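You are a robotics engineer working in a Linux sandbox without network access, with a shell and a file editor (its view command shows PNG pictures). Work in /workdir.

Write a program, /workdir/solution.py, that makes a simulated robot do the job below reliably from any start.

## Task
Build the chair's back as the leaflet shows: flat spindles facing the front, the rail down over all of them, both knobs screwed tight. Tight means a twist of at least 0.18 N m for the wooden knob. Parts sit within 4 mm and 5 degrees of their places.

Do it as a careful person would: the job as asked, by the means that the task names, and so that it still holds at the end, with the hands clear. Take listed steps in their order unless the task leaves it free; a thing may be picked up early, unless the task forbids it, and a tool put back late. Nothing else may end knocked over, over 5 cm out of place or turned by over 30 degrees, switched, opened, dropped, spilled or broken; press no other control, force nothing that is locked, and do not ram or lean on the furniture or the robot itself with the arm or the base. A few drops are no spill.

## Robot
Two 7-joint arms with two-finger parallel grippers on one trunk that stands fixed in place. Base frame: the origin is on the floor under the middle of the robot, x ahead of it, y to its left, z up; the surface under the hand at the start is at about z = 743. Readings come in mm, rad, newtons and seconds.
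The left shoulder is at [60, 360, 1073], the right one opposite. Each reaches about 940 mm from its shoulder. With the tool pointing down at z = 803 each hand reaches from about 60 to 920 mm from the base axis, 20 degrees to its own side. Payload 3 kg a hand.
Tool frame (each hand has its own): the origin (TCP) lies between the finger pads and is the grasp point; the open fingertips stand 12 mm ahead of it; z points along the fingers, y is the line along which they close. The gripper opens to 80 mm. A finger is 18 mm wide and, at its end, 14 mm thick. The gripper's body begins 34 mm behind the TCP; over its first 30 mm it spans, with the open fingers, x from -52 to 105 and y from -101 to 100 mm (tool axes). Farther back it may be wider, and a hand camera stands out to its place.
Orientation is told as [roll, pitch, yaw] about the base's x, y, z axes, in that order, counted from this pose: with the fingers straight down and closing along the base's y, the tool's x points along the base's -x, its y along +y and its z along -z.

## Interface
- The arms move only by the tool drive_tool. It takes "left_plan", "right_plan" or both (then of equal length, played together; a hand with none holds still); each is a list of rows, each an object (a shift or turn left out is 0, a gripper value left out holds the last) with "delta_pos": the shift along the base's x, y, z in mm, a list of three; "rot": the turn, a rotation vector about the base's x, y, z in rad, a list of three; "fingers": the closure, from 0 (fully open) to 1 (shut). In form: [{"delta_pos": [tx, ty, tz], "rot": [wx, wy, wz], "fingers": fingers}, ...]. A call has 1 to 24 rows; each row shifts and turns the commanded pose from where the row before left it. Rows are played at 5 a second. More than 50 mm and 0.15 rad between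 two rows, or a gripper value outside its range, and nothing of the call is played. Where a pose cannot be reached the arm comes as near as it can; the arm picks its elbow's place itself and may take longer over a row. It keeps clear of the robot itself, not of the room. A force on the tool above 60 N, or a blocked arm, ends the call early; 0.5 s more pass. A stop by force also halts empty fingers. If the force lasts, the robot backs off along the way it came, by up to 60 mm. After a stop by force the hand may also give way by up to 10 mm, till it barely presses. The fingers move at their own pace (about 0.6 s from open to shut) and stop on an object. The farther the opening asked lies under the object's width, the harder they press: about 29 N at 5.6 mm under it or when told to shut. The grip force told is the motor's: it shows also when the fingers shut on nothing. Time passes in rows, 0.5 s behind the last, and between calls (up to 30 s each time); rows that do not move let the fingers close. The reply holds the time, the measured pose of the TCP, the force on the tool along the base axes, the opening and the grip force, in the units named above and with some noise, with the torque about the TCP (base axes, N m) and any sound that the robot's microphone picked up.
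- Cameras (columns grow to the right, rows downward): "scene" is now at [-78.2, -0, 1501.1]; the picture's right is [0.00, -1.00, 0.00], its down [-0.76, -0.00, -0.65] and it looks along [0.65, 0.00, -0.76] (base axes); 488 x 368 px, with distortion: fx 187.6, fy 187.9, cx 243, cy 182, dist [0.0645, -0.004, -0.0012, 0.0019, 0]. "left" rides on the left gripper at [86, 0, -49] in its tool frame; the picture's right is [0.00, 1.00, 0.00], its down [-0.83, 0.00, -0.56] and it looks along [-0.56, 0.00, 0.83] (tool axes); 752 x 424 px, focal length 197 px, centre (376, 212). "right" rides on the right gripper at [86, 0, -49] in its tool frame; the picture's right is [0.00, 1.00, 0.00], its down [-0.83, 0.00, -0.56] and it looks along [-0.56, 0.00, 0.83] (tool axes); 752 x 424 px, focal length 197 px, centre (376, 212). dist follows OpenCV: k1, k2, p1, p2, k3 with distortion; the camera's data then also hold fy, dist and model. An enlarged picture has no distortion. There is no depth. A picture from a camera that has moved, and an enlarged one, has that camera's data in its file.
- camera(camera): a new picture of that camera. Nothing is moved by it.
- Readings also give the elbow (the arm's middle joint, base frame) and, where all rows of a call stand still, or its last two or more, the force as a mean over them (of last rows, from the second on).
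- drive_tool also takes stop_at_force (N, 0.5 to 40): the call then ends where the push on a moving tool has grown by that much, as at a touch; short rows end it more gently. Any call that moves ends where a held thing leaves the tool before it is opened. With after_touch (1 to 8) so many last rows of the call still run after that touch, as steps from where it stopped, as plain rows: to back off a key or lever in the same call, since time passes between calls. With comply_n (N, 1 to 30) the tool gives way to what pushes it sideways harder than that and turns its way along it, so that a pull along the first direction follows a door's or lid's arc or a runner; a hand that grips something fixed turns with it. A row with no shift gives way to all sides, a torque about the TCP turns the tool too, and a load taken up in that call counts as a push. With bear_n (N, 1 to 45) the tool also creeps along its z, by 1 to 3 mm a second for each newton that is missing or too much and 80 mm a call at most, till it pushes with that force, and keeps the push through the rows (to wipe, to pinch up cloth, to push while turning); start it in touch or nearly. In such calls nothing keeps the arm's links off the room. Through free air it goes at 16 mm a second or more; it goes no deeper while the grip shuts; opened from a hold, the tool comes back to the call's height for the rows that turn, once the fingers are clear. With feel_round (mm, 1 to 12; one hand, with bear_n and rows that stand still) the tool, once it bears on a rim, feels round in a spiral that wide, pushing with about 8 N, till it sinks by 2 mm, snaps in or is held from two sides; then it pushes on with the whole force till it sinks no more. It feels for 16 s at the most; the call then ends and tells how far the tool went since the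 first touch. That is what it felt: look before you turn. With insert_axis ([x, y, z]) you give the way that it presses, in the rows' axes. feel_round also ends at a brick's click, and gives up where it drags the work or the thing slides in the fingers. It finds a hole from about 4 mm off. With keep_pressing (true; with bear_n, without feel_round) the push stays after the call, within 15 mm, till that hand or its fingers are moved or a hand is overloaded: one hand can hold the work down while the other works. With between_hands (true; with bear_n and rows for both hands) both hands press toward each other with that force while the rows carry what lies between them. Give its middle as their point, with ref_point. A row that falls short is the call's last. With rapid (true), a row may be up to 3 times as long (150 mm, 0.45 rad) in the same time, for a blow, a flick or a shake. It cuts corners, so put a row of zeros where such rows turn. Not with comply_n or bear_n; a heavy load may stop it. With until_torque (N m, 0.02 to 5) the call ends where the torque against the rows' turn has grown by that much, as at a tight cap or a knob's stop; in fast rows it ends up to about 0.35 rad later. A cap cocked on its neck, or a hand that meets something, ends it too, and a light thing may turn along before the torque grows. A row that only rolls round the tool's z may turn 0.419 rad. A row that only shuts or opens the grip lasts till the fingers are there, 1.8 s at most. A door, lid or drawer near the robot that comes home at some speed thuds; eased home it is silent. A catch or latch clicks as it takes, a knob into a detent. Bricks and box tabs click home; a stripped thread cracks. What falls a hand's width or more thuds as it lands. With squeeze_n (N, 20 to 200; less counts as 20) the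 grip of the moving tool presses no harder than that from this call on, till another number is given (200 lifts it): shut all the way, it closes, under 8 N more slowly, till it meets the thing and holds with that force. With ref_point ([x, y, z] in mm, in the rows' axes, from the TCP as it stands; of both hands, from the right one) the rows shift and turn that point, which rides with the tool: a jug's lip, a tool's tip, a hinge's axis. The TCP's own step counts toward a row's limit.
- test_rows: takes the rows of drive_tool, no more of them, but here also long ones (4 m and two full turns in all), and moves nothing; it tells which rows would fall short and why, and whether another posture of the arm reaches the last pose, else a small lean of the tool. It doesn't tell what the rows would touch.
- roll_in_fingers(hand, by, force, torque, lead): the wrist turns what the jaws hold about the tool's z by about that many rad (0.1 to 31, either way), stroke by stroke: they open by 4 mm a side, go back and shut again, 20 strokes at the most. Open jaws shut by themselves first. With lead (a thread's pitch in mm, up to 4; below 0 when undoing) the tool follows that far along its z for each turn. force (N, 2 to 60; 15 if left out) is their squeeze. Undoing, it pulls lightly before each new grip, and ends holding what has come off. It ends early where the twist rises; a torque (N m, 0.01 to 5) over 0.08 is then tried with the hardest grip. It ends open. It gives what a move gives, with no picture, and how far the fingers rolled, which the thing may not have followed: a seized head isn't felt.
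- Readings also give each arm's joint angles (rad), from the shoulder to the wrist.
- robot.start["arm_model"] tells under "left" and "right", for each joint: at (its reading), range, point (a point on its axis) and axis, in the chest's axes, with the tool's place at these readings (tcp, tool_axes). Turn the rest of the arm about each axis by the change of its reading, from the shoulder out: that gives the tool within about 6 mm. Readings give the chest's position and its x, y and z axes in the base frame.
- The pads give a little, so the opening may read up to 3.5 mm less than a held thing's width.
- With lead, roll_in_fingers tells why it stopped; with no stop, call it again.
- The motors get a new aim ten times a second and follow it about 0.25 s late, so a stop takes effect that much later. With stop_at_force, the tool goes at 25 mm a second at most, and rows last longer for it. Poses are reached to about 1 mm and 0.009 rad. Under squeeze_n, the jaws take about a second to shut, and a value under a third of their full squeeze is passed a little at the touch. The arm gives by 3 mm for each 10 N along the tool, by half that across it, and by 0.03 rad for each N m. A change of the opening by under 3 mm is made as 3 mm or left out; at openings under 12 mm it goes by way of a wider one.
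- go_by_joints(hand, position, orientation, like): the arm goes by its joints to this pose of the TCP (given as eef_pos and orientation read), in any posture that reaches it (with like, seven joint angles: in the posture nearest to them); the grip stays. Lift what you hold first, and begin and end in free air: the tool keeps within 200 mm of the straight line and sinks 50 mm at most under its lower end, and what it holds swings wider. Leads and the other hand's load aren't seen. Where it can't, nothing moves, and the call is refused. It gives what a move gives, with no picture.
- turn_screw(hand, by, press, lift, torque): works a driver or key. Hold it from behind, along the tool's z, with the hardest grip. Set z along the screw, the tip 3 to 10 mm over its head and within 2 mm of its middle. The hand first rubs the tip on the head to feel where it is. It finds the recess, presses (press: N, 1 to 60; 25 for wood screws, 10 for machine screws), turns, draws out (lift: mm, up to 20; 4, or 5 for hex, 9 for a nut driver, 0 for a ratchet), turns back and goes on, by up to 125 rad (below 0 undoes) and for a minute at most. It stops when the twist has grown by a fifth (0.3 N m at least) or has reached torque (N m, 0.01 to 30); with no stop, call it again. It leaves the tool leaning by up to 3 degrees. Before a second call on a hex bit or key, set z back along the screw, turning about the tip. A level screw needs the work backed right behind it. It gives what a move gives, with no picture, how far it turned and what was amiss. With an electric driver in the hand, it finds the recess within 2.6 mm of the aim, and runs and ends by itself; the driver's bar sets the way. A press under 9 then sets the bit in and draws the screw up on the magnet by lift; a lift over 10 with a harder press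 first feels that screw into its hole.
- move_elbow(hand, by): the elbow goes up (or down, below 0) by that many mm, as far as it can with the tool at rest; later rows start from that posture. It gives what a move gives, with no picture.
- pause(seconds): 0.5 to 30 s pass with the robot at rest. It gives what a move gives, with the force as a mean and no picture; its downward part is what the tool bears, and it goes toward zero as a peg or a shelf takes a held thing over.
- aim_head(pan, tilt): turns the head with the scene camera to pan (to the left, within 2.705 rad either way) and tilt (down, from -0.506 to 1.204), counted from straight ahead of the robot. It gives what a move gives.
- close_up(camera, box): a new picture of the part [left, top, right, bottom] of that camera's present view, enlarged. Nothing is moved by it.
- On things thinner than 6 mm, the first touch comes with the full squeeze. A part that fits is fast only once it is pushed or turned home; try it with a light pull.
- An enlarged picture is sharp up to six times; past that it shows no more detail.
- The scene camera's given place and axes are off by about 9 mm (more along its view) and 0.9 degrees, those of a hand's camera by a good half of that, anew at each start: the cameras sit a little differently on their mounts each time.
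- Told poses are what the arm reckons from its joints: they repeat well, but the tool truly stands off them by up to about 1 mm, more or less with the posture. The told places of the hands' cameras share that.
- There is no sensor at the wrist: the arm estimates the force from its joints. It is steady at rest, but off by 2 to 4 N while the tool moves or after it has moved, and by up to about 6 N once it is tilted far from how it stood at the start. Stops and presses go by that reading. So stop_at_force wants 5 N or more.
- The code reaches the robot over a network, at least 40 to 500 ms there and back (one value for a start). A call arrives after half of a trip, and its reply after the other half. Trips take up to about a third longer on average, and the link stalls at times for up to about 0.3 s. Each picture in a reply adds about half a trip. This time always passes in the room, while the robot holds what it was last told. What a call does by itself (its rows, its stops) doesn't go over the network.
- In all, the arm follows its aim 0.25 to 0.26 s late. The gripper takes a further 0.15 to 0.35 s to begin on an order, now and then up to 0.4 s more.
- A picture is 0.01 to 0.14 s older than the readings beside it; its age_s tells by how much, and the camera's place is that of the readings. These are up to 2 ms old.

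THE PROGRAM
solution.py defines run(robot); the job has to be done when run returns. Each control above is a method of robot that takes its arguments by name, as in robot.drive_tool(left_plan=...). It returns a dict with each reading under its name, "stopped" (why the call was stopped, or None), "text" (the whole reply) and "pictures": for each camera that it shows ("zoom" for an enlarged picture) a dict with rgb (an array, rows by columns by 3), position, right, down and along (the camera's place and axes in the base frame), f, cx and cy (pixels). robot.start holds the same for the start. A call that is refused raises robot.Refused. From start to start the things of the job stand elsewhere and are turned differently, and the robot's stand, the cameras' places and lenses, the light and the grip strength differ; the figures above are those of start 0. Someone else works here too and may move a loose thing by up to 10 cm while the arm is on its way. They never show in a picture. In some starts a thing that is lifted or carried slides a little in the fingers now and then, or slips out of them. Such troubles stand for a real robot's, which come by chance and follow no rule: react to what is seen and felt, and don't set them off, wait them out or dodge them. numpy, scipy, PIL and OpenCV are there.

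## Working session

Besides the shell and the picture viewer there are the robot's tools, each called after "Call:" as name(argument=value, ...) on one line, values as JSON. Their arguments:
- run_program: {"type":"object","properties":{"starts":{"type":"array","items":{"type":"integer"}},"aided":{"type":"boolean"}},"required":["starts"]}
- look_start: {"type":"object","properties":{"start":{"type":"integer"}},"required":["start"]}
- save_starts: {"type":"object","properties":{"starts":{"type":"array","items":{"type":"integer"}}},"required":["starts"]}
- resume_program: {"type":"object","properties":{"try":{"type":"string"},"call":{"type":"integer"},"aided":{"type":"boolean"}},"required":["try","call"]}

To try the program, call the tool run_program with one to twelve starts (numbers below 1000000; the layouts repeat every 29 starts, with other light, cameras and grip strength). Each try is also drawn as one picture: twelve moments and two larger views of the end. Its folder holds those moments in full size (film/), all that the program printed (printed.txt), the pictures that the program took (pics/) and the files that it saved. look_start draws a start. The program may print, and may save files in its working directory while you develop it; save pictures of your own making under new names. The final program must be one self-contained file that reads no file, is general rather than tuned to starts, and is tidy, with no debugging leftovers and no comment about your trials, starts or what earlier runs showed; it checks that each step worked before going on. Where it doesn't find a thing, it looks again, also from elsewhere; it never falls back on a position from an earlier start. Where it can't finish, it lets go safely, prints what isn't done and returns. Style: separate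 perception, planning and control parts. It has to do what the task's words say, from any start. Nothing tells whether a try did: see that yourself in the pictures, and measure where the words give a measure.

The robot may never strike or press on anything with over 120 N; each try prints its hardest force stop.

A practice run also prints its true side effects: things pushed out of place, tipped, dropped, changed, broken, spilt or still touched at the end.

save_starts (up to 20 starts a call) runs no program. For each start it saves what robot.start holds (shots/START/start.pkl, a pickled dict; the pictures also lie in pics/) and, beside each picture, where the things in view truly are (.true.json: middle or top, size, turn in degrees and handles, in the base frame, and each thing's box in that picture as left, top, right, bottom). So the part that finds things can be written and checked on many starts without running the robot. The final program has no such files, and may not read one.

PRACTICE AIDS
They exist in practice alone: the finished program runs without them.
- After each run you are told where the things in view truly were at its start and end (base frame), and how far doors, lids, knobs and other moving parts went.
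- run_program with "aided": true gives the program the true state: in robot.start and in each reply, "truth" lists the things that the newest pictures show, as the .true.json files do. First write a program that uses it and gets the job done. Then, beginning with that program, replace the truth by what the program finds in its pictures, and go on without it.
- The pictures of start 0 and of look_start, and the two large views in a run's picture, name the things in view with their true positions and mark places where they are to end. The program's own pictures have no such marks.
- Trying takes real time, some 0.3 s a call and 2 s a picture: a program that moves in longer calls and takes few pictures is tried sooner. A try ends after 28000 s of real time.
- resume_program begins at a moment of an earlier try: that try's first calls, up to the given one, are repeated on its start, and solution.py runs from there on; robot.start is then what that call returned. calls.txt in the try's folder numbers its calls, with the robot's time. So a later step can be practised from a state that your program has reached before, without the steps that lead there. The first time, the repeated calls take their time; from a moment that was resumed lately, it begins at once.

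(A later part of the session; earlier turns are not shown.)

```bash
cd /workdir && cat src/d4_plan.py; cat dev/hooks.py dev/mk.py dev/lg.sh dev/tw.sh dev/kn.py
```

```text
@dataclass
class Grasp:
    """The pose of a thing in the tool's frame, its width there, and the opening to come and go with.
    `swing` is how the thing turns, in its own frame, if the fingers shut on it at a slant."""
    grip: np.ndarray
    width: float
    opening: float
    cost: float
    swing: np.ndarray

    @classmethod
    def of(cls, thing, tool, room, cost, swing=np.eye(4)):
        grip = inverse(tool) @ thing.pose
        width = width_between_pads(thing.kind, grip)
        return cls(grip, width, width + room, cost, swing)

    def tool_at(self, pose):
        return pose @ inverse(self.grip)

    def tool_to_take(self, thing):
        return self.tool_at(thing.pose @ self.swing)


def rail_grasps(rail):
    """Grasps across the rail, at or near its middle."""
    grasps = []
    for along, flip, pitch in itertools.product((0, 35, -35), (0, np.pi), (0, 0.15, -0.15, 0.3, -0.3, 0.45, -0.45)):
        centre = back_curve(along) + (RAIL_HEIGHT / 2 + 5) * EZ
        tool = tool_pose(centre, bearing(back_curve(along + 1) - back_curve(along - 1)) + flip, pitch)
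        grasps.append(Grasp.of(rail, rail.pose @ tool, 24, 3 * abs(pitch) + abs(along) / 8))
    return grasps


def upright_grasps(thing):
    """Grasps on a knob, or on a spindle's tenon. A paddle's yaw shows best from a little off its edge."""
    centre = carry(thing.pose, (KNOB_GRIP if thing.kind == "knob" else 177) * EZ)
    return [Grasp.of(thing, tool_pose(centre, bearing(thing.pose[:3, 0]) + spin, pitch), 21,
                     2.5 * abs(pitch) + (thing.kind == "flat") * (0.1 * np.cos(spin) ** 40 + 1.2 * np.sin(spin) ** 8))
            for spin in World.SPINS for pitch in (0, 0.28, -0.28, 0.55, -0.55)]


def lying_grasps(thing, ground):
    """Grasps across a knob or a spindle that lies, at several spots along it, with the fingertips on the ground."""
    spots = {"knob": [(16, 0)], "round": [(58, 0), (20, 0.7), (115, 0), (145, 0.3), (168, 0.7)],
             "flat": [(48, 0), (20, 0.7), (63, 0.3), (78, 0.8), (112, 0.8), (145, 1.2), (168, 0.5)]}[thing.kind]
    tips, grasps = ball_grid([-7, 7], [-8, 8], [12], 0), []
    for (along, cost), flip, pitch in itertools.product(spots, (0, np.pi), 0.155 * np.arange(-6, 7)):
        attitude = tool_pose(np.zeros(3), bearing(thing.pose[:3, 2]) + flip, pitch)
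        centre = carry(thing.pose, along * EZ)
        centre[2] += max(0.0, -0.5 - ground.clearance(moved_balls(shift(centre) @ attitude, tips)))
        grasps.append(Grasp.of(thing, shift(centre) @ attitude, 12, cost + 1.5 * abs(pitch)))
        for slant in (0.7, -0.7) * (along in (20, 168)):
            swing = inverse(thing.pose) @ upright(centre, slant) @ shift(-centre) @ thing.pose
            grasps.append(Grasp.of(thing, shift(centre) @ attitude, 28, cost + 1.5 * abs(pitch) + 1.5, swing))
    return grasps


def grasps_of(thing, ground=None):
    """The ways to take a thing from above as it now stands or lies."""
    if thing.kind == "rail":
        grasps = rail_grasps(thing)
    else:
        grasps = upright_grasps(thing) if thing.pose[2, 2] > 0.9 else lying_grasps(thing, ground)
    body = Obstacles(thing.shape.boxes, -np.inf)
    return [grasp for grasp in grasps if body.clearance(moved_balls(inverse(grasp.grip), PALM_BALLS)) > 3]


def width_between_pads(kind, grip):
    """How far the fingers stay apart when they shut on a thing that has this pose in the tool's frame."""
    if kind in ("rail", "knob"):
        return 30.0 if kind == "knob" else float(np.abs(grip[1, 1:3]) @ (RAIL_WIDTH, RAIL_HEIGHT))
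    along = inverse(grip)[2, 3] + np.array([-7, 0, 7])
    across = abs(grip[1, 0]) > 0.7
    profile = ROUND_PROFILE if kind == "round" else [(60, 5.8), (126, 16.2 if across else 5.3), (154, 5.8), (155, 4.5)]
    return 2 * float(np.interp(along, *np.array(profile).T).max())


def rise_over(thing):
    """How far above its grasp the hand waits to look at a thing."""
    if thing.state != "loose":
        return 50.0
    return {"rail": 170.0, "knob": 65.0}.get(thing.kind, 120.0)


def calibration_poses(centre):
    """Pairs of poses from which the hands' cameras see a point with their tools turned in different ways."""
    def pose(side, yaw, pitch, roll, height, back):
        y = centre[1] + 200 * side
        position = np.array([np.clip(centre[0] - back, 360, 600 if side * y > 20 else 480), y, height])
        heading = -side * min(-side * bearing(centre - position), 1.6)
        return tool_pose(position, heading + side * yaw, pitch, side * roll)

    ways = [(0, -0.25, 0, 1150, 100), (1.0, 0, 0, 1090, 100), (0, 0.5, 0, 1120, 40), (-1.2, 0, 0, 1090, 0),
            (-0.4, 0.1, 0.5, 1130, 60)]
    return [{name: pose(side, *way) for name, side in SIDE.items()} for way in ways]


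@dataclass
class Transfer:
    """A plan to take a thing and bring it somewhere with one hand."""
    arm: object
    thing: Thing
    grasp: Grasp
    target: Target
    cost: float


@dataclass
class Screwing:
    """A plan to turn a knob in strokes from `sweep` on one side of the tool's middle pose to as far on the other."""
    arm: object
    middle: np.ndarray
    sweep: float
    cost: float


@dataclass
class Dragging:
    """A plan to take the seat by a post, with the tool at `pose`, and to move that post by `offset`."""
    arm: object
    place: int
    pose: np.ndarray
    offset: np.ndarray
    cost: float


def cost_of(plan):
    return plan.cost if plan else np.inf


def cheapest(plans):
    return min((plan for plan in plans if cost_of(plan) < np.inf), key=cost_of, default=None)


class Planner:
    """Chooses hands, grasps, places and paths for the world as it stands."""

    MAST = box((-200, -70, 0), (-40, 70, 1560), 30)
    MEETING_POINT = np.array([480.0, 0.0, 1110.0])
    GREATEST_TILT = 1.0

    def __init__(self, world, arms):
        self.world, self.arms = world, arms
        self.fixed = [self.MAST] + [rod(85, -330, 90, arm.kinematics.shoulder) for arm in arms.values()]
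        self.routers, self.efforts, self.sequels = {}, {}, {}

    def obstacles(self, without):
        return Obstacles(self.world.boxes([without]) + self.fixed, self.world.table)

    def router(self, arm, opening, without):
        key = (arm.name, round(opening), id(without))
        if key not in self.routers:
            self.routers[key] = Router(arm.kinematics, self.obstacles(without), opening)
        return self.routers[key]

    def route(self, arm, goal, opening, alone=True):
        """Poses for rows that take an arm and its load past the things and, if it moves alone, the other arm."""
        boxes = self.world.boxes([arm.held]) + self.fixed + alone * self.arms[OTHER[arm.name]].boxes()
        load = moved_balls(arm.grip, arm.held.shape.balls) if arm.held else None
        router = Router(arm.kinematics, Obstacles(boxes, self.world.table), opening, load)
        return router.route(arm.aim, arm.joints, goal, 16.0) or router.route(arm.aim, arm.joints, goal, 6.0)

    def crowding(self, arm, router, pose, state):
        """A quick cost for a tool pose: how close things are, how far the hand is twisted, and past failures."""
        key = (id(router), state, *np.rint(pose[:3] * (50, 50, 50, 0.5)).ravel())
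        if key not in self.efforts:
            self.efforts[key] = np.inf
            if arm.kinematics.might_reach(pose) and tilt_of(pose @ FINGERS_DOWN) < self.GREATEST_TILT:
                gap = min(router.hand_clearance(raised(pose, 12 * (state == "loose") + rise)) for rise in (0, 20, 45))
                gap = min(gap, router.obstacles.clearance(moved_balls(pose, PALM_BALLS)))
                twist = wrap(yaw_and_lean(pose @ FINGERS_DOWN)[0] - arm.kinematics.easy_heading(pose[:3, 3]))
                across = max(0.0, -SIDE[arm.name] * pose[1, 3]) / 300
                misses = sum(is_near(pose, missed, 25, 0.3) for missed in arm.missed)
                if gap >= 2:
                    self.efforts[key] = max(0.0, 11 - gap) / 5 + 0.06 * twist ** 2 + across + 1.5 * misses
        return self.efforts[key]

    def transfers(self, thing, targets, stand_in=None, holds=None):
        """Yields the ways to bring a thing to one of the targets, the best first.

        `targets` is a list, or a function that gives one for an arm and a grasp. `stand_in` is the thing
        as it would lie later. `holds` are arms, each with a grasp, that may count as holding it already."""
        source = stand_in or thing
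        holds = holds or [(arm, arm.grasp) for arm in self.arms.values() if arm.held is source]
        queue, order = [], itertools.count()
        for arm, grasp in holds or itertools.product(self.arms.values(), grasps_of(source, self.obstacles(thing))):
            router = self.router(arm, grasp.opening, thing)
            cost = 0 if holds else self.crowding(arm, router, grasp.tool_to_take(source), source.state)
            heapq.heappush(queue, (cost + grasp.cost, next(order), "reach the thing", arm, grasp, None))
        while queue and queue[0][0] < np.inf:
            cost, _, check, arm, grasp, target = heapq.heappop(queue)
            router = self.router(arm, grasp.opening, thing)
            take = grasp.tool_to_take(source)
            if check == "reach the thing":
                cost += 0 if holds else 2 * router.strain_above(take, rise_over(source))
                heapq.heappush(queue, (cost, next(order), "room at the target", arm, grasp, None))
            elif check == "room at the target":
                for target in targets(arm, grasp) if callable(targets) else targets:
                    put = grasp.tool_at(target.pose)
                    extra = target.cost + self.crowding(arm, router, put, target.state)
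                    extra += 0.1 * (1 - put[:3, 0] @ take[:3, 0])
                    heapq.heappush(queue, (cost + extra, next(order), "reach the target", arm, grasp, target))
            elif check == "reach the target":
                cost += 2 * router.strain_above(grasp.tool_at(target.pose), target.hover)
                heapq.heappush(queue, (cost, next(order), None, arm, grasp, target))
            else:
                yield Transfer(arm, thing, grasp, target, cost)

    def sequels_for(self, spindle, taker):
        """For each hold on a spindle's tenon, the best transfer of the spindle into a hole."""
        if (id(spindle), taker.name) not in self.sequels:
            targets = self.world.places_for(spindle) + self.world.stands_for(spindle)
            grasps = [grasp for grasp in grasps_of(Thing(spindle.kind, np.eye(4)))
                      if np.isclose(grasp.grip[1, 0], (0.5, 1.0)).any()]
            self.sequels[id(spindle), taker.name] = list(filter(None, (
                next(self.transfers(spindle, targets, holds=[(taker, grasp)]), None) for grasp in grasps)))
        return self.sequels[id(spindle), taker.name]

    def meetings(self, spindle, giver, grasp):
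        """Poses in the air at which the other hand can take over, by its tenon, a spindle held by its shaft."""
        taker, giving = self.arms[OTHER[giver.name]], inverse(grasp.grip)
        hand = Obstacles(moved_boxes(giving, hand_boxes(grasp.opening) + [CAMERA_BOX]), -np.inf)
        targets = []
        for sequel, spin in itertools.product(self.sequels_for(spindle, taker), (0, np.pi)):
            hold = replace(sequel.grasp, grip=sequel.grasp.grip @ turn(spin * EZ))
            router, taking = self.router(taker, hold.opening, spindle), inverse(hold.grip)
            if hand.clearance(moved_balls(taking, router.body)) < 30 or giving[:3, 2] @ taking[:3, 2] > 0.35:
                continue
            across, up = unit(SIDE[taker.name] * (giving - taking)[:3, 2]), -unit((giving + taking)[:3, 2])
            pair = shift((giving + taking)[:3, 3] / 2)
            pair[:3, :3] = np.c_[np.cross(across, up), across, up]
            for yaw in (0, 0.4, -0.4):
                pose = upright(self.MEETING_POINT, yaw) @ inverse(pair)
                cost = sequel.cost + abs(yaw) + self.crowding(taker, router, pose @ taking, "held")
                targets.append(Target(self.world.seat, inverse(self.world.seat.pose) @ pose, "held",
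                                      cost=cost + 2 * router.strain(pose @ taking), next_hold=hold))
        return targets

    def direct(self, thing, stand_in=None):
        """The best transfer of a part to its place or, for a spindle that is not upright, to the other hand."""
        source = stand_in or thing
        if thing.kind in SPINDLES and source.state != "standing" and not any(
                arm.held is source and arm.grip[2, 2] < -0.7 for arm in self.arms.values()):
            return next(self.transfers(thing, partial(self.meetings, thing), stand_in), None)
        return next(self.transfers(thing, self.world.places_for(thing), stand_in), None)

    def by_way_of(self, thing, targets):
        """The best transfer to one of some stopovers from which the thing can then go on."""
        found, tried = [], set()
        for first in self.transfers(thing, targets):
            if len(found) >= 5 or len(tried) >= 40:
                break
            if id(first.target) not in tried:
                tried.add(id(first.target))
                second = self.direct(thing, Thing(thing.kind, first.target.pose, first.target.state))
                if second:
                    found.append(replace(first, cost=first.cost + second.cost))
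        return cheapest(found)

    def next_transfer(self, things):
        """The next transfer toward getting one of some like parts to its place; None if there is none."""
        options = [transfer for transfer in map(self.direct, things) if transfer]
        for thing, stopovers in itertools.product(things, (self.world.stands_for, self.world.rests_for)):
            if not any(transfer.cost < 5 for transfer in options):
                options += filter(None, [self.by_way_of(thing, stopovers(thing))])
        return min(options, key=lambda transfer: transfer.cost - 3 * (transfer.thing.base in (None, self.world.seat)),
                   default=None)

    def setting_aside(self, thing):
        """A transfer of a held thing to any place where it is safe; None if there is none."""
        return next(self.transfers(thing, self.world.stands_for(thing) + self.world.rests_for(thing)), None)

    def screwing(self, knob):
        """The best way to turn a knob: the more upright the hand, the wider it may sweep. None if neither reaches."""
        centre = carry(knob.pose, KNOB_GRIP * EZ)
        for pitch, sweep in ((0, 1.9), (0, 1.2), (0.15, 0.9), (0.3, 0.8), (0.5, 0.7), (0.7, 0.55), (0.85, 0.4)):
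            options = []
            for arm in self.arms.values():
                router = self.router(arm, 50, knob)
                heading = bearing(centre - arm.kinematics.shoulder) if pitch else arm.kinematics.easy_heading(centre)
                poses = [tool_pose(centre, heading + share * sweep, pitch) for share in (0, -1, 1, -0.5, 0.5)]
                cost = 3 * pitch + max(self.crowding(arm, router, pose, "loose") for pose in poses)
                if cost < np.inf:
                    cost += 2 * max(router.strain_above(pose, 45) for pose in poses)
                options.append(Screwing(arm, poses[0], sweep, cost))
            if cheapest(options):
                return cheapest(options)
        return None

    def screwing_cost(self):
        """How hard it will be to turn both knobs with the seat where it is."""
        world = copy(self.world)
        rail, *knobs = (Thing(kind, world.seat.pose @ shift(origin)) for kind in ("rail", "knob")
                        for origin in PLACES[kind])
        world.things = [world.seat, rail]
        return sum(cost_of(Planner(world, self.arms).screwing(knob)) for knob in knobs)

    def dragging(self, place, offset):
        """The best way to drag the seat by the tenon of one post; None if neither hand can."""
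        centre = carry(self.world.seat.pose, POSTS[place] + POST_GRIP * EZ)
        options = []
        for arm, pitch, spin in itertools.product(self.arms.values(), (0, 0.3, 0.6), World.SPINS[::2]):
            router, pose = self.router(arm, 40, None), tool_pose(centre, spin, pitch)
            cost = pitch + self.crowding(arm, router, pose, "standing")
            if cost < cost_of(cheapest(options)):
                cost += 2 * max(router.strain_above(end, 50) for end in (pose, shift(offset) @ pose))
                options.append(Dragging(arm, place, pose, offset, cost))
        return cheapest(options)

    def making_room(self, things, transfer):
        """A short drag of the seat, if the transfer planned for one of some parts, or the turning of the knobs,
        is out of reach or nearly so without it; otherwise, or if no drag helps, None."""
        chosen, least = None, cost_of(transfer) + self.screwing_cost() - 2
        if least < 8:
            return None
        for place, offset in itertools.product(range(len(POSTS)), ring(World.SEAT_LEEWAY - 1, 0, 8)):
            world = self.world.after_dragging(place, offset)
            drag = world and self.dragging(place, offset)
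            if drag:
                planner = Planner(world, self.arms)
                cost = drag.cost + planner.screwing_cost()
                if cost < least:
                    cost += min(cost_of(planner.direct(world.things[self.world.things.index(one)])) for one in things)
                if cost < least:
                    chosen, least = drag, cost
        return chosen
_S=dict(n=0,t=0,log=None,k=0)
def _log(*a):
    if not _S['log']: _S['log']=open('log.txt','w')
    print('%d %.0fs'%(_S['n'],_S['t']),*a,file=_S['log'],flush=True)
def _wrap(cls,name):
    def deco(f):
        old=getattr(cls,name); setattr(cls,name,lambda self,*a,**k:f(self,lambda:old(self,*a,**k),*a,**k))
    return deco
def _save(tag,o):
    _S['k']+=1; n='%s_%03d_%d.pk'%(tag,_S['n'],_S['k']); open(n,'wb').write(_dumps(o)); return n
@_wrap(Rig,'call')
def _(self,go,control,**k):
    _S['n']+=1; r=go(); _S['t']=r.get('clock',_S['t']); _S['r']=r
    if control!='close_up' and not (_S.get('q') and not r['stopped'] and 'heard' not in r['text']):
        o={x:y for x,y in k.items() if 'plan' not in x}; h=[x for x in HANDS if x+'_plan' in k or k.get('hand')==x]
        ex=[l for l in r['text'].split('\n') if l and not l.startswith(('left_','right_','clock','chest','head','left joints','right joints'))]
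        if o or r['stopped'] or ex or any(len(k.get(x+'_plan',''))==1 and 'fingers' in k[x+'_plan'][0] for x in h):
            _log('     .',*[x[:4] for x in o],*[('%s%s z%.1f o%s F%s T%s'%(x[0],_tp(self.arms[x].pose),self.arms[x].position[2],r[x+'_opening'],[round(f) for f in r[x+'_wrist_force']],r[x+'_torque'][2])).replace(', ',',') for x in h],' '.join(ex)[:150])
    return r
@_wrap(Eyes,'locate')
def _(self,go,thing,views,*a):
    n=_save('loc',(thing,views,self.world)) if len(views)<3 else 'OV'; P=thing.pose; r=go(); _log('   locate',thing.kind,r,'%.2f/%d'%_S['fit'],_dd(P,thing.pose),n); return r
@_wrap(Eyes,'locate_in_hand')
def _(self,go,arm,views):
    n=_save('hand',(arm.held,views,self.world,arm.pose)); P=arm.held.pose; r=go(); _log('   inhand',arm.held.kind,r,'%.2f/%d'%_S['fit'],_dd(P,arm.held.pose),len(views),n); return r
@_wrap(Eyes,'take_stock')
def _(self,go,views):
    n=_save('stock',(None,views,self.world)); t=time.process_time(); r=go(); _log('   stock',r,'missing',self.world.missing(),' '.join(t.kind[:2]+t.state[0]+str(t.place if t.place is not None else '') for t in self.world.things),n,'%.0fcpu'%(time.process_time()-t))
    _log('   ',*[t.kind[:2]+_pp(t.pose) for t in self.world.things if t.state=='loose']); return r
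@_wrap(Eyes,'calibrate')
def _(self,go,seat,views):
    n=_save('cal',(seat,views,self.world)); r=go(); _log('   calibrate',r,_S.get('cal'),_pp(seat.pose),n); return r
_best,_cal=best,calibrate
def best(f):
    r=_best(f); _S['fit']=(r.match,r.count); return r
def calibrate(seat,s):
    r=_cal(seat,s); _S['cal']=(len(s),round(r[1],2)); return r
@_wrap(Hands,'take')
def _(self,go,arm,thing,grasp): _log('TAKE',arm.name,thing.kind,thing.state,thing.base and thing.base.kind,thing.place,_tp(grasp.tool_to_take(thing)),'at %.0f w %.1f'%(inverse(grasp.grip)[2,3],grasp.width)); return go()
@_wrap(Hands,'put')
def _(self,go,arm,target):
    t=arm.held; _log('PUT',arm.name,t.kind,target.state,target.place,_tp(arm.grasp.tool_at(target.pose)),'%.1f'%arm.grasp.tool_at(target.pose)[2,3]); r=go(); _log('   ->',t.state,_pp(t.pose)); return r
@_wrap(Hands,'hand_over')
def _(self,go,arm,target): _log('HANDOVER',arm.name,_tp(arm.grasp.tool_at(target.pose)),_tp(target.next_hold.tool_at(target.pose))); return go()
@_wrap(Hands,'drag')
def _(self,go,arm,pose,offset): _log('DRAG',arm.name,_tp(pose),offset.round()); return go()
@_wrap(Hands,'screw')
def _(self,go,arm,knob,middle,sweep): _log('SCREW',arm.name,_tp(middle),sweep); return go()
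@_wrap(Hands,'stroke')
def _(self,go,arm,middle,*a,**k): _S['q']=1; r=go(); _S['q']=0; _log('   twist %.2f/%.2f'%r); return r
@_wrap(Eyes,'locate_stud')
def _(self,go,place,views):
    P=self.world.seat.pose; n=_save('stud',(Thing('stud',P@shift(POSTS[place])),views,self.world)); r=go(); _log('   stud',r,'%.2f/%d'%_S['fit'],_dd(P,self.world.seat.pose),n); return r
@_wrap(Eyes,'follow_seat')
def _(self,go,views):
    P=self.world.seat.pose; r=go(); _log('   follow',r,'%.2f/%d'%_S['fit'],_dd(P,self.world.seat.pose)); return r
@_wrap(Eyes,'is_there')
def _(self,go,thing,views):
    r=go()
    if _S['fit'][0]<0.55: _log('   there',thing.kind,thing.place,r,'%.2f/%d'%_S['fit'])
    return r
@_wrap(Hands,'lower')
def _(self,go,arm,target):
    r=go(); _log('   lower',arm.held.kind,r,_dd(target.pose,arm.held.pose)); return r
@_wrap(Hands,'go')
def _(self,go,goals,*a):
    try: return go()
    except Trouble:
        for arm,g in goals.items(): _log('   go failed',arm.name,_tp(g),'at',_tp(arm.pose),arm.joints.round(2).tolist())
        raise
    finally:
        for arm in goals:
            if abs(arm.joints[2])>1.0: _log('   elbow',arm.name,arm.joints.round(2).tolist(),_S['r'].get(arm.name+'_elbow'))
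@_wrap(Job,'step')
def _(self,go):
    r,self.rig.robot=self.rig.robot,None; L=self.rig.lenses; self.rig.lenses={k:{**v,'rgb':0*v['rgb']} for k,v in L.items()}
    open('state_%03d.pk'%_S['n'],'wb').write(zlib.compress(_dumps(self))); self.rig.robot=r
    try: return go()
    except Trouble as t: _log('TROUBLE',t); raise
def run(robot):
    t0=time.time()
    if _STATE:
        job=_loads(zlib.decompress(base64.b64decode(_STATE))); job.rig.robot=robot; _S['n']=_CALL
    else: job=Job(robot)
    try: (globals().get('_test') or Job.build)(job); job.wind_up()
    except Exception: _log(traceback.format_exc()); print(traceback.format_exc()[-400:])
    _log('END',' '.join(t.kind[:2]+t.state[0] for t in job.world.things),'real %.0f cpu %.0f'%(time.time()-t0,time.process_time()))
"""mk.py final | mk.py dev [run call] [testfile]"""
import sys,glob,base64
s=''.join(open(f).read().rstrip('\n')+'\n\n\n' for f in sorted(glob.glob('/workdir/src/*.py'))).rstrip('\n')+'\n'
a=sys.argv[1:]
if a[0]=='dev':
    s+=open('/workdir/dev/pk.py').read()+open('/workdir/dev/hooks.py').read()
    if a[-1].endswith('.py'): s+=open(a.pop()).read()
    if len(a)>2: s+='_STATE=%r\n_CALL=%d\n'%(base64.b64encode(open('/workdir/runs/%s/state_%03d.pk'%(a[1],int(a[2])),'rb').read()),int(a[2]))
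    else: s+='_STATE=None\n'
compile(s,'s','exec'); open('/workdir/solution.py','w').write(s); print(len(s.split('\n')),'lines')
#!/bin/bash
# lg.sh run from to [grep -v pattern]
d=$(ls -d /workdir/runs/$1 /workdir/runs/*_start$1 2>/dev/null | tail -1)
awk -v a=${2:-0} -v b=${3:-9999} '$1>=a && $1<=b' $d/log.txt | grep -Ev "${4:-zzz}" | sed -E 's/(left|right) joints allow[^]]*]//; s/ +/ /g; s/, /,/g; s/[a-z]+_[0-9]+_([0-9]+).pk/#\1/; s/^([0-9]+) [0-9]+s/\1/' | cut -c1-190
#!/bin/bash
# last strokes of each screwing
for d in "$@"; do echo "== $d"; awk '/SCREW/{printf "\n%s %s %s sw%s:",$1,$4,$9$10,$11; n=0; on=1; tot=0} on&&/twist/{split($4,a,"/"); tot+=a[1]; if(a[1]<0.3) printf " %s",a[2]; else if (a[2]>0.18 || st) printf " [%.0f %s%s]",tot,a[2],st?"S":""; st=0} on&&/stopped/{st=1} on&&/heard/{printf " HEARD"} on&&/locate knob/{printf " (%s %s %s%s%s)",$5,substr($6,1,4),$7,$8,$9} on&&/follow|TROUBLE|END/{printf " %s",$3; on=0}' /workdir/runs/$d/log.txt | grep .; done
import re,sys,numpy as np
def ana(run,knobs):
    L=open(f'/workdir/runs/{run}/log.txt').read().split('\n'); cur=None; res={}; last=None
    for l in L:
        m=re.search(r'TAKE \w+ knob loose None None \[(-?\d+), (-?\d+)',l)
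        if m: cur=int(np.argmin([np.hypot(int(m[1])-k[0],int(m[2])-k[1]) for k in knobs]))
        m=re.search(r'-> fitted \[.*, .*, .*, (.*), .*\]',l)
        if m and cur is not None: res[cur]=[float(m[1]),[]]
        m=re.search(r'twist (.*)/(.*)',l)
        if m and float(m[1])<.3: res[cur][1].append(float(m[2]))
    for c,(y,t) in res.items():
        k=knobs[c]; print(run,c,'extra %.2f rad'%np.radians((k[2]+y-k[3]+90)%360-90),'read %.2f'%np.mean(t[-2:]))
if __name__=='__main__':
  for s,k in {0:[(389,404,12,-25),(613,407,-67,-92)],1:[(569,361,-80,71),(702,333,-90,-142)],9:[(542,660,-93,-143),(514,611,-96,-104)],19:[(529,431,100,128),(653,374,-82,-125)],24:[(450,262,-119,-151),(639,263,-120,117)],7:[(419,410,124,-28),(552,466,-98,-139)],12:[(374,369,-90,-177),(491,413,-25,-66)],4:[(360,364,165,-12),(595,371,-106,-131)],15:[(564,310,-69,117),(663,275,61,41)],16:[(486,306,-105,-157),(598,341,-75,133)]}.items(): ana(f'016_start{s}',k)
```

```bash
cd /workdir && cat src/c2_fit.py src/c3_survey.py
```

```text
@dataclass
class Outline:
    """Points where a thing's edge should show in a view, with the edge's normals in the picture."""
    view: View
    points: np.ndarray
    normals: np.ndarray

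    def edges(self, reach, count):
        """Offsets along the normals (pixels), and how clearly an edge of the right slant shows there (0 to 1)."""
        step = (np.zeros(len(self.points)) + reach)[:, None] / count
        offsets = step * np.arange(-count, count + 1)
        normals, width = self.normals[:, None], np.maximum(0.6 * step, 1.0)[..., None]
        line = self.view.project(self.points)[:, None] + offsets[..., None] * normals
        a, b, c, d = (read_at(self.view.tones, line + width * (out * normals + along * normals[..., ::-1] * (1, -1)))
                      for out in (1, -1) for along in (1, -1))
        contrast = np.maximum(np.linalg.norm(a + b - c - d, axis=-1) - 0.8 * np.linalg.norm(a - b + c - d, axis=-1), 0)
        return offsets, contrast / (contrast + 0.2) * self.view.contains(line)

    def nearest_edges(self, reach):
        """The offset and the clarity of the likeliest edge within `reach` pixels of each point."""
        offsets, clarity = self.edges(reach, 20)
        best = np.argmax(clarity * np.exp(-np.linspace(-1, 1, 41) ** 2)
                         * (clarity >= ndimage.maximum_filter1d(clarity, 5, mode="constant", cval=1.0)), 1)
        rows = np.arange(len(best))
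        near = np.clip(best[:, None] + np.arange(-3, 4), 0, 40)
        weight = np.maximum(clarity[rows[:, None], near] - 0.85 * clarity[rows, best][:, None], 1e-6)
        return (offsets[rows[:, None], near] * weight).sum(1) / weight.sum(1), clarity[rows, best] * (best > 0)

    def tolerance(self):
        """How many pixels a found edge may be off a well fitted outline."""
        return 0.7 + 0.3 * self.view.focal / self.view.depth(self.points)

    def rates(self, motions):
        """How far each point goes along its normal under each of some small motions."""
        pixels = self.view.project(self.points)
        return np.stack([((self.view.project(carry(motion, self.points)) - pixels) * self.normals).sum(1)
                         for motion in motions], 1)


def along_hull(view, solid, spacing):
    """Evenly spaced points on the border of a convex solid's picture, with their outward normals."""
    order = cv2.convexHull(view.project(solid).astype(np.float32), returnPoints=False).ravel()
    loop = solid[np.r_[order, order[0]]]
    sides, depths = np.diff(view.project(loop), axis=0), view.depth(loop)
    marks = np.r_[0, np.cumsum(np.linalg.norm(sides, axis=1) * np.sqrt(depths[1:] * depths[:-1]) / view.focal)]
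    at = np.arange(spacing / 2, marks[-1], spacing)
    side = np.searchsorted(marks, at) - 1
    share = ((at - marks[side]) / np.diff(marks)[side])[:, None]
    return loop[side] * (1 - share) + loop[side + 1] * share, unit(sides[side, ::-1] * (1, -1))


def outline_of(thing, view, others=()):
    """The visible silhouette and hole mouths of a thing; None if next to nothing of it is in view."""
    parts = []
    for body in thing.shape.bodies:
        pieces = [carry(thing.pose, piece) for piece in body]
        borders = [along_hull(view, piece, thing.shape.grain * max(1, np.ptp(piece, axis=0).max() / 180))
                   for piece in pieces if view.depth(piece).min() > 8]
        if borders:
            points, normals = map(np.vstack, zip(*borders))
            outside = read_at(view.cover(pieces), (view.project(points) + 1.8 * normals)[None])[0] == 0
            parts.append((points[outside], normals[outside]))
    for centre, radius in thing.shape.mouths:
        mouth = carry(thing.pose, centre + ring(radius))
        if view.depth(mouth).min() > 8 and unit(view.eye - mouth[0]) @ thing.pose[:3, 2] > 0.25:
            parts.append(along_hull(view, mouth, 1.3))
    if not parts:
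        return None
    points, normals = map(np.vstack, zip(*parts))
    seen = view.sees(points, [part for other in others if other is not thing for part in other.boxes()])
    return Outline(view, points[seen], normals[seen]) if seen.sum() >= 8 else None


@dataclass
class Play:
    """How far a pose may be off: typical shifts along, and turns about, the axes of a frame."""
    frame: np.ndarray
    shifts: tuple
    turns: tuple

    def motion(self, amounts):
        return self.frame @ shift(amounts[:3] * self.shifts) @ turn(amounts[3:] * self.turns) @ inverse(self.frame)

    def rates(self, outlines, amounts):
        back = inverse(self.motion(amounts))
        motions = [self.motion(amounts + 0.01 * one) @ back for one in np.eye(6)]
        return 100 * np.vstack([outline.rates(motions) for outline in outlines])


@dataclass
class Fit:
    """A fitted thing, the share of its outline that the pictures bear out, and how many points that is."""
    thing: Thing
    match: float = 0.0
    count: int = 0


def importance(rates):
    """Weights, summing to one, that favour the few points which alone tell of some motion, such as a rod's ends."""
    leverage = (rates @ np.linalg.inv(rates.T @ rates + 20 * np.eye(6)) * rates).sum(1)
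    weights = 1 + np.minimum(leverage / (leverage.mean() + 1e-9), 6)
    return weights / weights.sum()


def best_guess(outlines, rates, amounts, spread, rng):
    """Tries many changes of the amounts, ever more finely; gives the one that puts most points on edges."""
    steps = 40
    reach = 2.4 * spread * np.linalg.norm(rates, axis=1) + 4
    parts = np.split(reach, np.cumsum([len(outline.points) for outline in outlines])[:-1])
    clarity = np.vstack([outline.edges(part, steps)[1] for outline, part in zip(outlines, parts)])
    tolerance = np.concatenate([outline.tolerance() for outline in outlines])
    some = np.searchsorted(np.cumsum(importance(rates / tolerance[:, None])), np.arange(0.5, 250) / 250)
    clarity = np.pad(clarity[some], ((0, 0), (1, 1))).astype(np.float32)
    slopes = (rates * steps / reach[:, None])[some].T.astype(np.float32)
    starts = np.arange(len(some)) * clarity.shape[1]
    leaders = np.zeros((1, 6))
    for width, blur, keep in ((1.0, 3.0, 60), (0.35, 2.0, 30), (0.16, 1.2, 12), (0.08, 0.8, 4), (0.04, 0.7, 1)):
        tries = np.vstack([leaders, leaders[rng.integers(len(leaders), size=600)]
                           + spread * width * rng.normal(size=(600, 6))])
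        soft = ndimage.gaussian_filter1d(ndimage.maximum_filter1d(clarity, 2 * int(blur) + 1), blur, mode="constant")
        bins = np.clip(tries.astype(np.float32) @ slopes + (steps + 1.5), 0, 2 * steps + 2).astype(np.intp)
        score = soft.take(bins + starts).mean(1) - 0.003 * ((amounts + tries) ** 2).sum(1)
        leaders = tries[np.argsort(-score)[:keep]]
    return leaders[0]


def settle(thing, views, play, others, amounts, rng):
    """One search from the given amounts of play: coarse guesses first, then robust least squares."""
    free = np.r_[play.shifts, play.turns] > 0
    amounts = amounts * free
    for spread in (1.0, 0.3, 0, 0, 0, 0, 0):
        moved = replace(thing, pose=play.motion(amounts) @ thing.pose)
        outlines = [outline for outline in (outline_of(moved, view, others) for view in views) if outline]
        if not outlines:
            return Fit(thing)
        rates = play.rates(outlines, amounts)
        tolerance = np.concatenate([outline.tolerance() for outline in outlines])
        if spread > 0:
            if spread * np.percentile(np.linalg.norm(rates, axis=1) / tolerance, 90) > 1:
                amounts = amounts + free * best_guess(outlines, rates, amounts, spread, rng)
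            continue
        found = [outline.nearest_edges(3.5 * outline.tolerance()) for outline in outlines]
        offsets, clarity = map(np.concatenate, zip(*found))
        offsets, rates, change = offsets / tolerance, rates / tolerance[:, None], np.zeros(6)
        for _ in range(6):
            weight = clarity / (1 + (offsets - rates @ change) ** 2) ** 2
            change = np.linalg.solve((rates.T * weight) @ rates + np.eye(6), (rates.T * weight) @ offsets - amounts)
        amounts = amounts + change
        if np.abs(rates @ change).max() < 0.2:
            break
    borne_out = np.clip(clarity / 0.15 - 1, 0, 1) / (1 + ((offsets - rates @ change) / 1.3) ** 4)
    match = float(borne_out @ importance(rates)) * len(rates) / (len(rates) + 8)
    return Fit(replace(thing, pose=play.motion(amounts) @ thing.pose), match, len(rates))


def fit(thing, views, play, others=(), tries=4):
    """Moves a thing within its play until its outline lies on the edges in the views."""
    rng = np.random.default_rng(0)
    others = [other for other in others if other is not thing]
    starts = [np.zeros(6)] + [sign * start for start in rng.uniform(0.5, 1.0, (tries, 6)) * rng.choice([-1, 1], (tries, 6))
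                              for sign in (1, -1)]
    return best(settle(thing, views, play, others, start, rng) for start in starts[:tries])


def best(fits):
    return max(fits, key=lambda one: one.match)


class Sighting:
    """The edges that bear out a fit in one view: points of the thing, and the lines they were seen on."""

    def __init__(self, view, fitted):
        self.view = view
        outline = outline_of(fitted.thing, view)
        tolerance = outline.tolerance()
        offsets, clarity = outline.nearest_edges(3.5 * tolerance)
        good = (clarity > 0.25) & (np.abs(offsets) < 1.5 * tolerance)
        self.points = carry(inverse(fitted.thing.pose), outline.points[good])
        self.pixels = (view.project(outline.points) + offsets[:, None] * outline.normals)[good]
        self.normals = (outline.normals / tolerance[:, None])[good]

    def misses(self, pose):
        return ((self.view.project(carry(pose, self.points)) - self.pixels) * self.normals).sum(1)


def calibrate(seat, sightings):
    """Finds the cameras' mounts from sightings of the seat.

    Corrects the seat's pose and the views; gives the mounts and the error that is left."""
    cameras = sorted({sighting.view.camera for sighting in sightings})
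    spreads = np.r_[30, 30, 30, 0.2, np.tile([6, 6, 6, 0.015, 0.015, 0.015], len(cameras))]
    first_guess = seat.pose

    def adopt(amounts):
        values = amounts * spreads
        mounts = {camera: shift(own[:3]) @ turn(own[3:]) for camera, own in zip(cameras, values[4:].reshape(-1, 6))}
        for view in (sighting.view for sighting in sightings):
            view.pose = view.told @ mounts[view.camera]
        seat.pose = first_guess @ upright(values[:3], values[3])
        return mounts

    def misses(amounts):
        adopt(amounts)
        return np.concatenate([sighting.misses(seat.pose) for sighting in sightings] + [amounts])

    rough = least_squares(misses, np.zeros(len(spreads)), ftol=1e-3)
    final = least_squares(misses, rough.x, loss="soft_l1", ftol=1e-5)
    return adopt(final.x), float(np.sqrt(np.mean(final.fun ** 2)))


class Chart:
    """A level plane over the working area, as a grid, and what the views show at each of its cells."""

    LOW, HIGH = np.array([100.0, -850.0]), np.array([1200.0, 900.0])

    def __init__(self, views, height, step, known=()):
        self.step = step
        xs, ys = (np.arange(low, high, step) for low, high in zip(self.LOW, self.HIGH))
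        self.points = np.stack(np.meshgrid(xs, ys, [height], indexing="ij"), -1)[:, :, 0]
        ahead = np.all(np.abs(self.points[..., :2] - (600, 0)) < (220, 520), -1)
        self.seen, self.table, self.foreign = np.zeros((3, len(xs), len(ys)), bool)
        for view in views:
            pixels = view.project(self.points)
            solids = [box_corners(*blind) for blind in view.blinds] + [p for thing in known for p in thing.pieces()]
            inside = view.contains(pixels) & (view.depth(self.points) > 50)
            seen = inside & (read_at(cv2.dilate(view.cover(solids), np.ones((5, 5), np.uint8)), pixels) == 0)
            if not (seen & ahead).any():
                continue
            warmth = read_at(view.tones, pixels)[..., 1]
            cold = np.percentile(warmth[seen & ahead], 20)
            self.seen |= seen
            self.table |= seen & (warmth < cold + max(0.17, -0.6 * cold))
            self.foreign |= seen & (warmth < max(cold + 0.42, 0.18))
        self.wood = self.seen & ~self.foreign

    def table_top(self):
        """The cells within the table's outer border."""
        labels, _ = ndimage.label(ndimage.binary_opening(self.table, iterations=int(15 / self.step) + 1))
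        sizes = np.bincount(labels.ravel()) * self.step ** 2
        cells = np.argwhere((labels > 0) & (sizes[labels] > 150 ** 2))[:, ::-1].astype(np.int32)
        top = np.zeros(self.table.shape, np.uint8)
        if len(cells):
            cv2.fillConvexPoly(top, cv2.boxPoints(cv2.minAreaRect(cells)).astype(np.int32), 1)
        return top > 0

    def footprint(self, thing, size):
        """The cells that a thing covers, on a square patch around the origin."""
        mask = np.zeros((2 * size + 1, 2 * size + 1), np.uint8)
        for piece in thing.pieces():
            cells = np.rint((piece[:, 1::-1] / self.step + size) * 16).astype(np.int32)
            cv2.fillConvexPoly(mask, cv2.convexHull(cells), 1, shift=4)
        return mask > 0


def spans_and_yaws(kind, up, step):
    """How far a resting thing reaches from its middle, how high it is, and the yaws worth trying."""
    points = carry(resting(kind, up, np.zeros(3), 0.0), np.vstack(SHAPES[kind].bodies[0]))
    radius = np.linalg.norm(points[:, :2], axis=1).max()
    if kind == "knob" and abs(up[2]) > 0.99:
        return radius, points[:, 2].max(), [0.0]
    return radius, points[:, 2].max(), np.arange(0, np.pi if kind == "block" else 2 * np.pi, 2 * step / radius)


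def peaks(scores, count, distance):
    """The indices (yaw, row, column) of the best scores that differ clearly in place or yaw."""
    found = []
    for _ in range(count):
        k, i, j = np.unravel_index(np.argmax(scores), scores.shape)
        if scores[k, i, j] <= 0:
            break
        found.append((k, i, j))
        alike = np.arange(k - len(scores) // 8, k + len(scores) // 8 + 1) % len(scores)
        scores[alike, max(0, i - distance):i + distance + 1, max(0, j - distance):j + distance + 1] = 0
    return found


def guesses_on_table(kind, up, views, table, known):
    """Poses at which a kind of thing would cover wood-coloured cells with bare table around them."""
    step = {"seat": 10.0, "block": 6.0, "rail": 5.0}.get(kind, 3.0)
    radius, height, yaws = spans_and_yaws(kind, up, step)
    chart = Chart(views, table + 0.6 * height, step, known)
    gap = 0.4 * height + step
    size = int((radius + gap) / step) + 4
    within = np.pad(np.where(chart.wood, 1, -0.3 * chart.seen - 0.7 * chart.table), size).astype(np.float32)
    around = np.pad(np.where(chart.table, 1, 0.5 - chart.seen), size).astype(np.float32)
    scores = []
    for yaw in yaws:
        body = chart.footprint(Thing(kind, resting(kind, up, np.zeros(3), yaw)), size)
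        border = np.abs(ndimage.distance_transform_edt(~body) - gap / step - 1.5) < 1.5
        wooden, free = (cv2.matchTemplate(values, (mask / mask.sum()).astype(np.float32), cv2.TM_CCORR)
                        for values, mask in ((within, body), (around, border)))
        scores.append((wooden + free - 0.7) * (wooden > 0.15))
    return [resting(kind, up, (*chart.points[i, j, :2], table), yaws[k])
            for k, i, j in peaks(np.array(scores), 4, int(max(20, radius / 3) / step))]


def novelty(view, seat, known, clutter):
    """How surely each pixel shows wood that is none of the known things, from 0 to 1; NaN where it cannot tell.

    On the tops of the seat and the block, wood shows only by edges that are sharper than the grain."""
    tops, slabs, busy = [], [], [box_corners(*blind) for blind in view.blinds + clutter]
    for thing in known:
        pieces = thing.pieces()
        if thing.kind in SOCKETS:
            slabs.append(pieces.pop(0))
            tops.append(slabs[-1][slabs[-1][:, 2] > slabs[-1][:, 2].mean()])
        busy += pieces + [carry(thing.pose, centre + ring(radius)) for centre, radius in thing.shape.mouths]
    scale = view.focal / np.linalg.norm(seat.middle - view.eye)
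    border = np.ones((2 * int(3 + 3 * scale) + 1,) * 2, np.uint8)
    plain = cv2.erode(view.cover(tops) * (1 - view.cover(busy)), border) > 0
    bare = cv2.erode(1 - view.cover(slabs + busy), border) > 0
    slope = np.sqrt(sum((change ** 2).sum(-1) for change in np.gradient(view.tones, axis=(0, 1))))
    grain = np.percentile(slope[plain], 80) + 1e-3 if plain.any() else 1.0
    edges, share = (cv2.GaussianBlur(image.astype(np.float32), (0, 0), 3.5 * scale)
                    for image in (plain * np.clip(slope / grain / 1.5 - 1, 0, 1), plain))
    wood = np.clip(view.tones[..., 1] / 0.3 - 0.3, 0, 1)
    return np.where(plain, np.minimum(2.5 * edges / (share + 0.01), 1), np.where(bare, wood, np.nan))


class Traces:
    """The space above the table as a grid, with how well the views agree that there is unknown wood in each cell."""

    STEP, LAYERS = 5.0, 24

    def __init__(self, views, seat, known, clutter):
        chart = Chart(views, seat.pose[2, 3] - SEAT_THICKNESS, self.STEP, known)
        self.origin = chart.points[0, 0]
        area = chart.table_top()
        points = chart.points[area][:, None] + np.outer(self.STEP * np.arange(self.LAYERS), EZ)
        total, count = np.zeros((2, *points.shape[:2]))
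        for view in views:
            pixels = view.project(points)
            seen = view.contains(pixels) & (view.depth(points) > 50)
            columns, rows = np.rint(pixels[seen]).astype(int).T
            values = novelty(view, seat, known, clutter)[rows, columns]
            total[seen] += np.nan_to_num(np.log(0.03 + values))
            count[seen] += ~np.isnan(values)
        for frame, half, radius in (part for thing in known if thing.kind in SOCKETS for part in thing.boxes()):
            total[np.all(np.abs(carry(inverse(frame), points)) < half + radius + 2, -1)] = -np.inf
        self.grid = np.zeros((*area.shape, self.LAYERS), np.float32)
        self.grid[area] = np.exp((total - 1.5) / (count + 0.5))

    def likeliest(self, kind, rng):
        """The pose at which a kind of part takes up most of the traces, which are then wiped; None if none is left."""
        points = SHAPES[kind].balls[:, :3] + (corners((-6,) * 3, (6,) * 3) if kind == "knob" else 0)
        points = points - SHAPES[kind].middle
        seeds = np.argwhere(self.grid > 0.3) * self.STEP
        if len(seeds) == 0:
            return None
        count = 20000
        turns = Rotation.from_euler("xyz", rng.normal(size=(count, 3)) * (9, 0.25, 9))
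        turns = turns * Rotation.from_rotvec(np.pi / 2 * EY * (kind in SPINDLES))
        middles = rng.choice(seeds, count) - turns.apply(rng.choice(points, count))
        for spread in (12, 8, 4, 2, 0):
            cells = (middles[..., None] + turns.as_matrix() @ points.T).transpose(1, 0, 2) / self.STEP
            ranks = np.argsort(-ndimage.map_coordinates(self.grid, cells, order=1).mean(1))
            leaders = np.repeat(ranks[:30], 100)
            middles = middles[leaders] + spread * rng.normal(size=(len(leaders), 3)) * rng.random((len(leaders), 3))
            turns = Rotation.from_rotvec(spread / 150 * rng.normal(size=(len(leaders), 3))) * turns[leaders]
        for i, j in np.rint(cells[:2, ranks[0]].T).astype(int):
            self.grid[max(0, i - 3):i + 4, max(0, j - 3):j + 4] = 0
        return shift(self.origin + middles[0]) @ turn(turns[0].as_rotvec()) @ shift(-SHAPES[kind].middle)


def likenesses(thing, floor):
    """A loose part in the poses that fill about the same space: a knob on each face, a spindle either way round."""
    kind, middle = thing.kind, thing.shape.middle
    if kind == "knob":
        rests = [(up, k * np.pi / 3) for up in WAYS_UP[kind] for k in range(1 if abs(up[2]) > 0.99 else 6)]
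        turns = []
    elif kind == "rail":
        rests = [(EZ, bearing(thing.pose[:3, 1]) - np.pi / 2)]
        turns = [turn(np.pi * EY * (thing.pose[2, 2] < 0))]
    else:
        rests = [(up, bearing(way * thing.pose[:3, 2]) - bearing(up)) for up in WAYS_UP[kind] for way in (1, -1)]
        spins = np.arctan2(-thing.pose[2, 0], thing.pose[2, 1]) + np.arange(4 if kind == "flat" else 1) * np.pi / 4
        turns = [turn(spin * EZ) @ turn(flip * EY) for spin in spins for flip in (0, np.pi)]
    poses = [resting(kind, up, (*thing.middle[:2], floor), yaw) for up, yaw in rests]
    return [Thing(kind, pose) for pose in poses + [thing.pose @ shift(middle) @ way @ shift(-middle) for way in turns]]


def lies_level(thing):
    return min(np.linalg.norm(thing.pose[2, :3] - up) for up in WAYS_UP[thing.kind]) < 1e-3


def play_of(thing, slack):
    """The ways in which a thing that is not held may differ from its pose, if that is off by about `slack` mm."""
    if thing.kind in SPINDLES and thing.state != "loose":
        return Play(thing.pose @ shift(12 * EZ), (slack, slack, 0.6), (0.008, 0.008, 0.2 * (thing.kind == "flat")))
    if thing.kind == "knob" and thing.state != "loose":
        return Play(thing.pose, (slack / 2, slack / 2, 3.0), (0, 0, 0))
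    if not lies_level(thing):
        turns = (0.03, 0.006, 0.006) if thing.kind == "rail" else (0.008, 0.008, 0.05 * (thing.kind == "flat"))
        shifts = (2.5, 1, 1) if thing.kind == "rail" else (0.7, 0.7, 2.5)
        return Play(thing.pose @ shift(thing.shape.middle), slack * np.array(shifts), slack * np.array(turns))
    if thing.kind == "rail":
        return Play(thing.pose, (2.5 * slack, slack, 0.6), (0, 0, slack / 150))
    length = np.ptp(thing.shape.points, axis=0).max()
    spins = thing.kind != "knob" or 0.2 < tilt_of(thing.pose) < 3
    return Play(shift(thing.middle), (slack, slack, 0.6), (0, 0, spins * 1.6 * slack / length))


def play_in_hand(thing, tool, slack):
    """The ways in which a thing may have slid between the fingers."""
    frame = shift(tool[:3, 3])
    sideways = unit(np.cross(tool[:3, 1], thing.pose[:3, 2] + 0.1 * tool[:3, 2]))
    frame[:3, :3] = np.c_[sideways, tool[:3, 1], np.cross(sideways, tool[:3, 1])]
    turns = {"knob": (0.01, 0.01 * slack, 0), "rail": (0.01, 0.008 * slack, 0.005 * slack),
             "round": (0.008, 0.015 * slack, 0), "flat": (0.008, 0.015 * slack, 0.03 * slack)}
    return Play(frame, (slack, 1.0, slack), turns[thing.kind])


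def refit(thing, views, others, slacks=(2.5, 8.0)):
    """A thing near where it is thought to be. A spindle in a hole may have any yaw, and either kind until fitted."""
    guesses = [thing]
    if thing.kind in SPINDLES and thing.state == "standing":
        guesses = [replace(thing, kind="round")] + [replace(thing, kind="flat", pose=thing.pose @ turn(yaw * EZ))
                                                    for yaw in np.arange(-2, 4) * np.pi / 6]
    fits = []
    for slack in slacks:
        fits += [fit(guess, views, play_of(guess, slack), others, 1 if len(guesses) > 1 else 3) for guess in guesses]
        if best(fits).match > 0.7:
            break
    return best(fits)


def find_on_table(kind, views, table, known):
    """Fits for a thing of a kind that rests on the table and is none of the known ones."""
    fits = []
    for up in WAYS_UP[kind]:
        guesses = [Thing(kind, pose) for pose in guesses_on_table(kind, up, views, table, known)]
        fits += [fit(guess, views, play_of(guess, 5.0), known, 3) for guess in guesses]
        if fits and best(fits).match > 0.85 and kind != "flat":
            break
    return fits


def find_stray(kind, views, seat, known, clutter):
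    """Fits for a part that has fallen, however it lies or leans."""
    traces, rng = Traces(views, seat, known, clutter), np.random.default_rng(0)
    floors = seat.pose[2, 3] + np.array([-SEAT_THICKNESS, 0, KNOB_SEAT])
    ground = Obstacles([part for thing in known for part in thing.boxes()], floors[0])

    def like(rough, slack):
        for guess in likenesses(rough, floors[np.argmin(np.abs(floors + 14 - rough.middle[2]))]):
            found = fit(guess, views, play_of(guess, slack), known, 3)
            if found.count > 100 and abs(ground.clearance(moved_balls(found.thing.pose, guess.shape.balls))) < 5:
                yield replace(found, match=found.match - 0.03 * (not lies_level(guess)))

    fits = []
    for _ in range(3):
        pose = traces.likeliest(kind, rng)
        if pose is None or fits and best(fits).match > 0.68:
            break
        for rough in surest(list(like(Thing(kind, pose), 7.0)), 0.45):
            fits += like(rough, 3.0)
    return fits


def surest(fits, least):
    """A list with the thing of the best fit; empty if that matches less than `least`."""
    return [best(fits).thing] if fits and best(fits).match > least else []


def find_seat(views, table):
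    """The seat, roughly, in views whose cameras need not be calibrated; None if it does not show."""
    guesses = [Thing("seat", pose) for pose in guesses_on_table("seat", EZ, views, table, [])]
    fits = [fit(guess, views[:1], Play(guess.pose @ shift(SEAT_MIDDLE), (12, 12, 8), (0.01, 0.01, 0.06)), tries=3)
            for guess in guesses]
    if not fits or best(fits).match < 0.5:
        return None
    pose = best(fits).thing.pose
    return Thing("seat", upright(pose[:3, 3], bearing(pose[:3, 0])))


def find_standing(base, views, known):
    """The spindles that stand in the holes of the seat or the block, other than the known ones."""
    taken = [thing.place for thing in known if thing.base is base and thing.kind in SPINDLES]
    guesses = [Thing("round", base.pose @ shift(foot), "standing", base, place)
               for place, foot in enumerate(SOCKETS[base.kind]) if place not in taken]
    fits = [refit(guess, views, known, [1.0]) for guess in guesses]
    return [found.thing for found in fits if found.match > 0.55]


def find_on_posts(kind, seat, views, known):
    """Fits for the rail, or a knob, on the posts."""
    taken = [thing.place for thing in known if thing.kind == kind and thing.base is seat]
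    guesses = [Thing(kind, seat.pose @ shift(origin), "fitted" if kind == "knob" else "standing", seat, place)
               for place, origin in enumerate(PLACES[kind]) if kind not in SPINDLES and place not in taken]
    return [refit(guess, views, known, [1.0]) for guess in guesses]


def find_clutter(views, table, known):
    """Points all over the table's top, and boxes over whatever else stands on it, such as the leaflet."""
    chart = Chart(views, table, 10.0, known)
    taken = ndimage.binary_opening(chart.table_top() & chart.seen & ~chart.table, np.ones((7, 7)))
    inland = ndimage.distance_transform_edt(~chart.table) * chart.step
    boxes = []
    for inset, height in ((0, 70), (25, 150), (55, 280)):
        labels, _ = ndimage.label((taken & (inland > inset))[:, ::3], [[0, 1, 0]] * 3)
        for rows, columns in ndimage.find_objects(labels):
            first, last = chart.points[[rows.start, rows.stop - 1], 3 * columns.start]
            boxes.append(box(first - (2, 15, 0), last + (2, 15, height)))
    return chart.points[chart.table_top()], boxes
```

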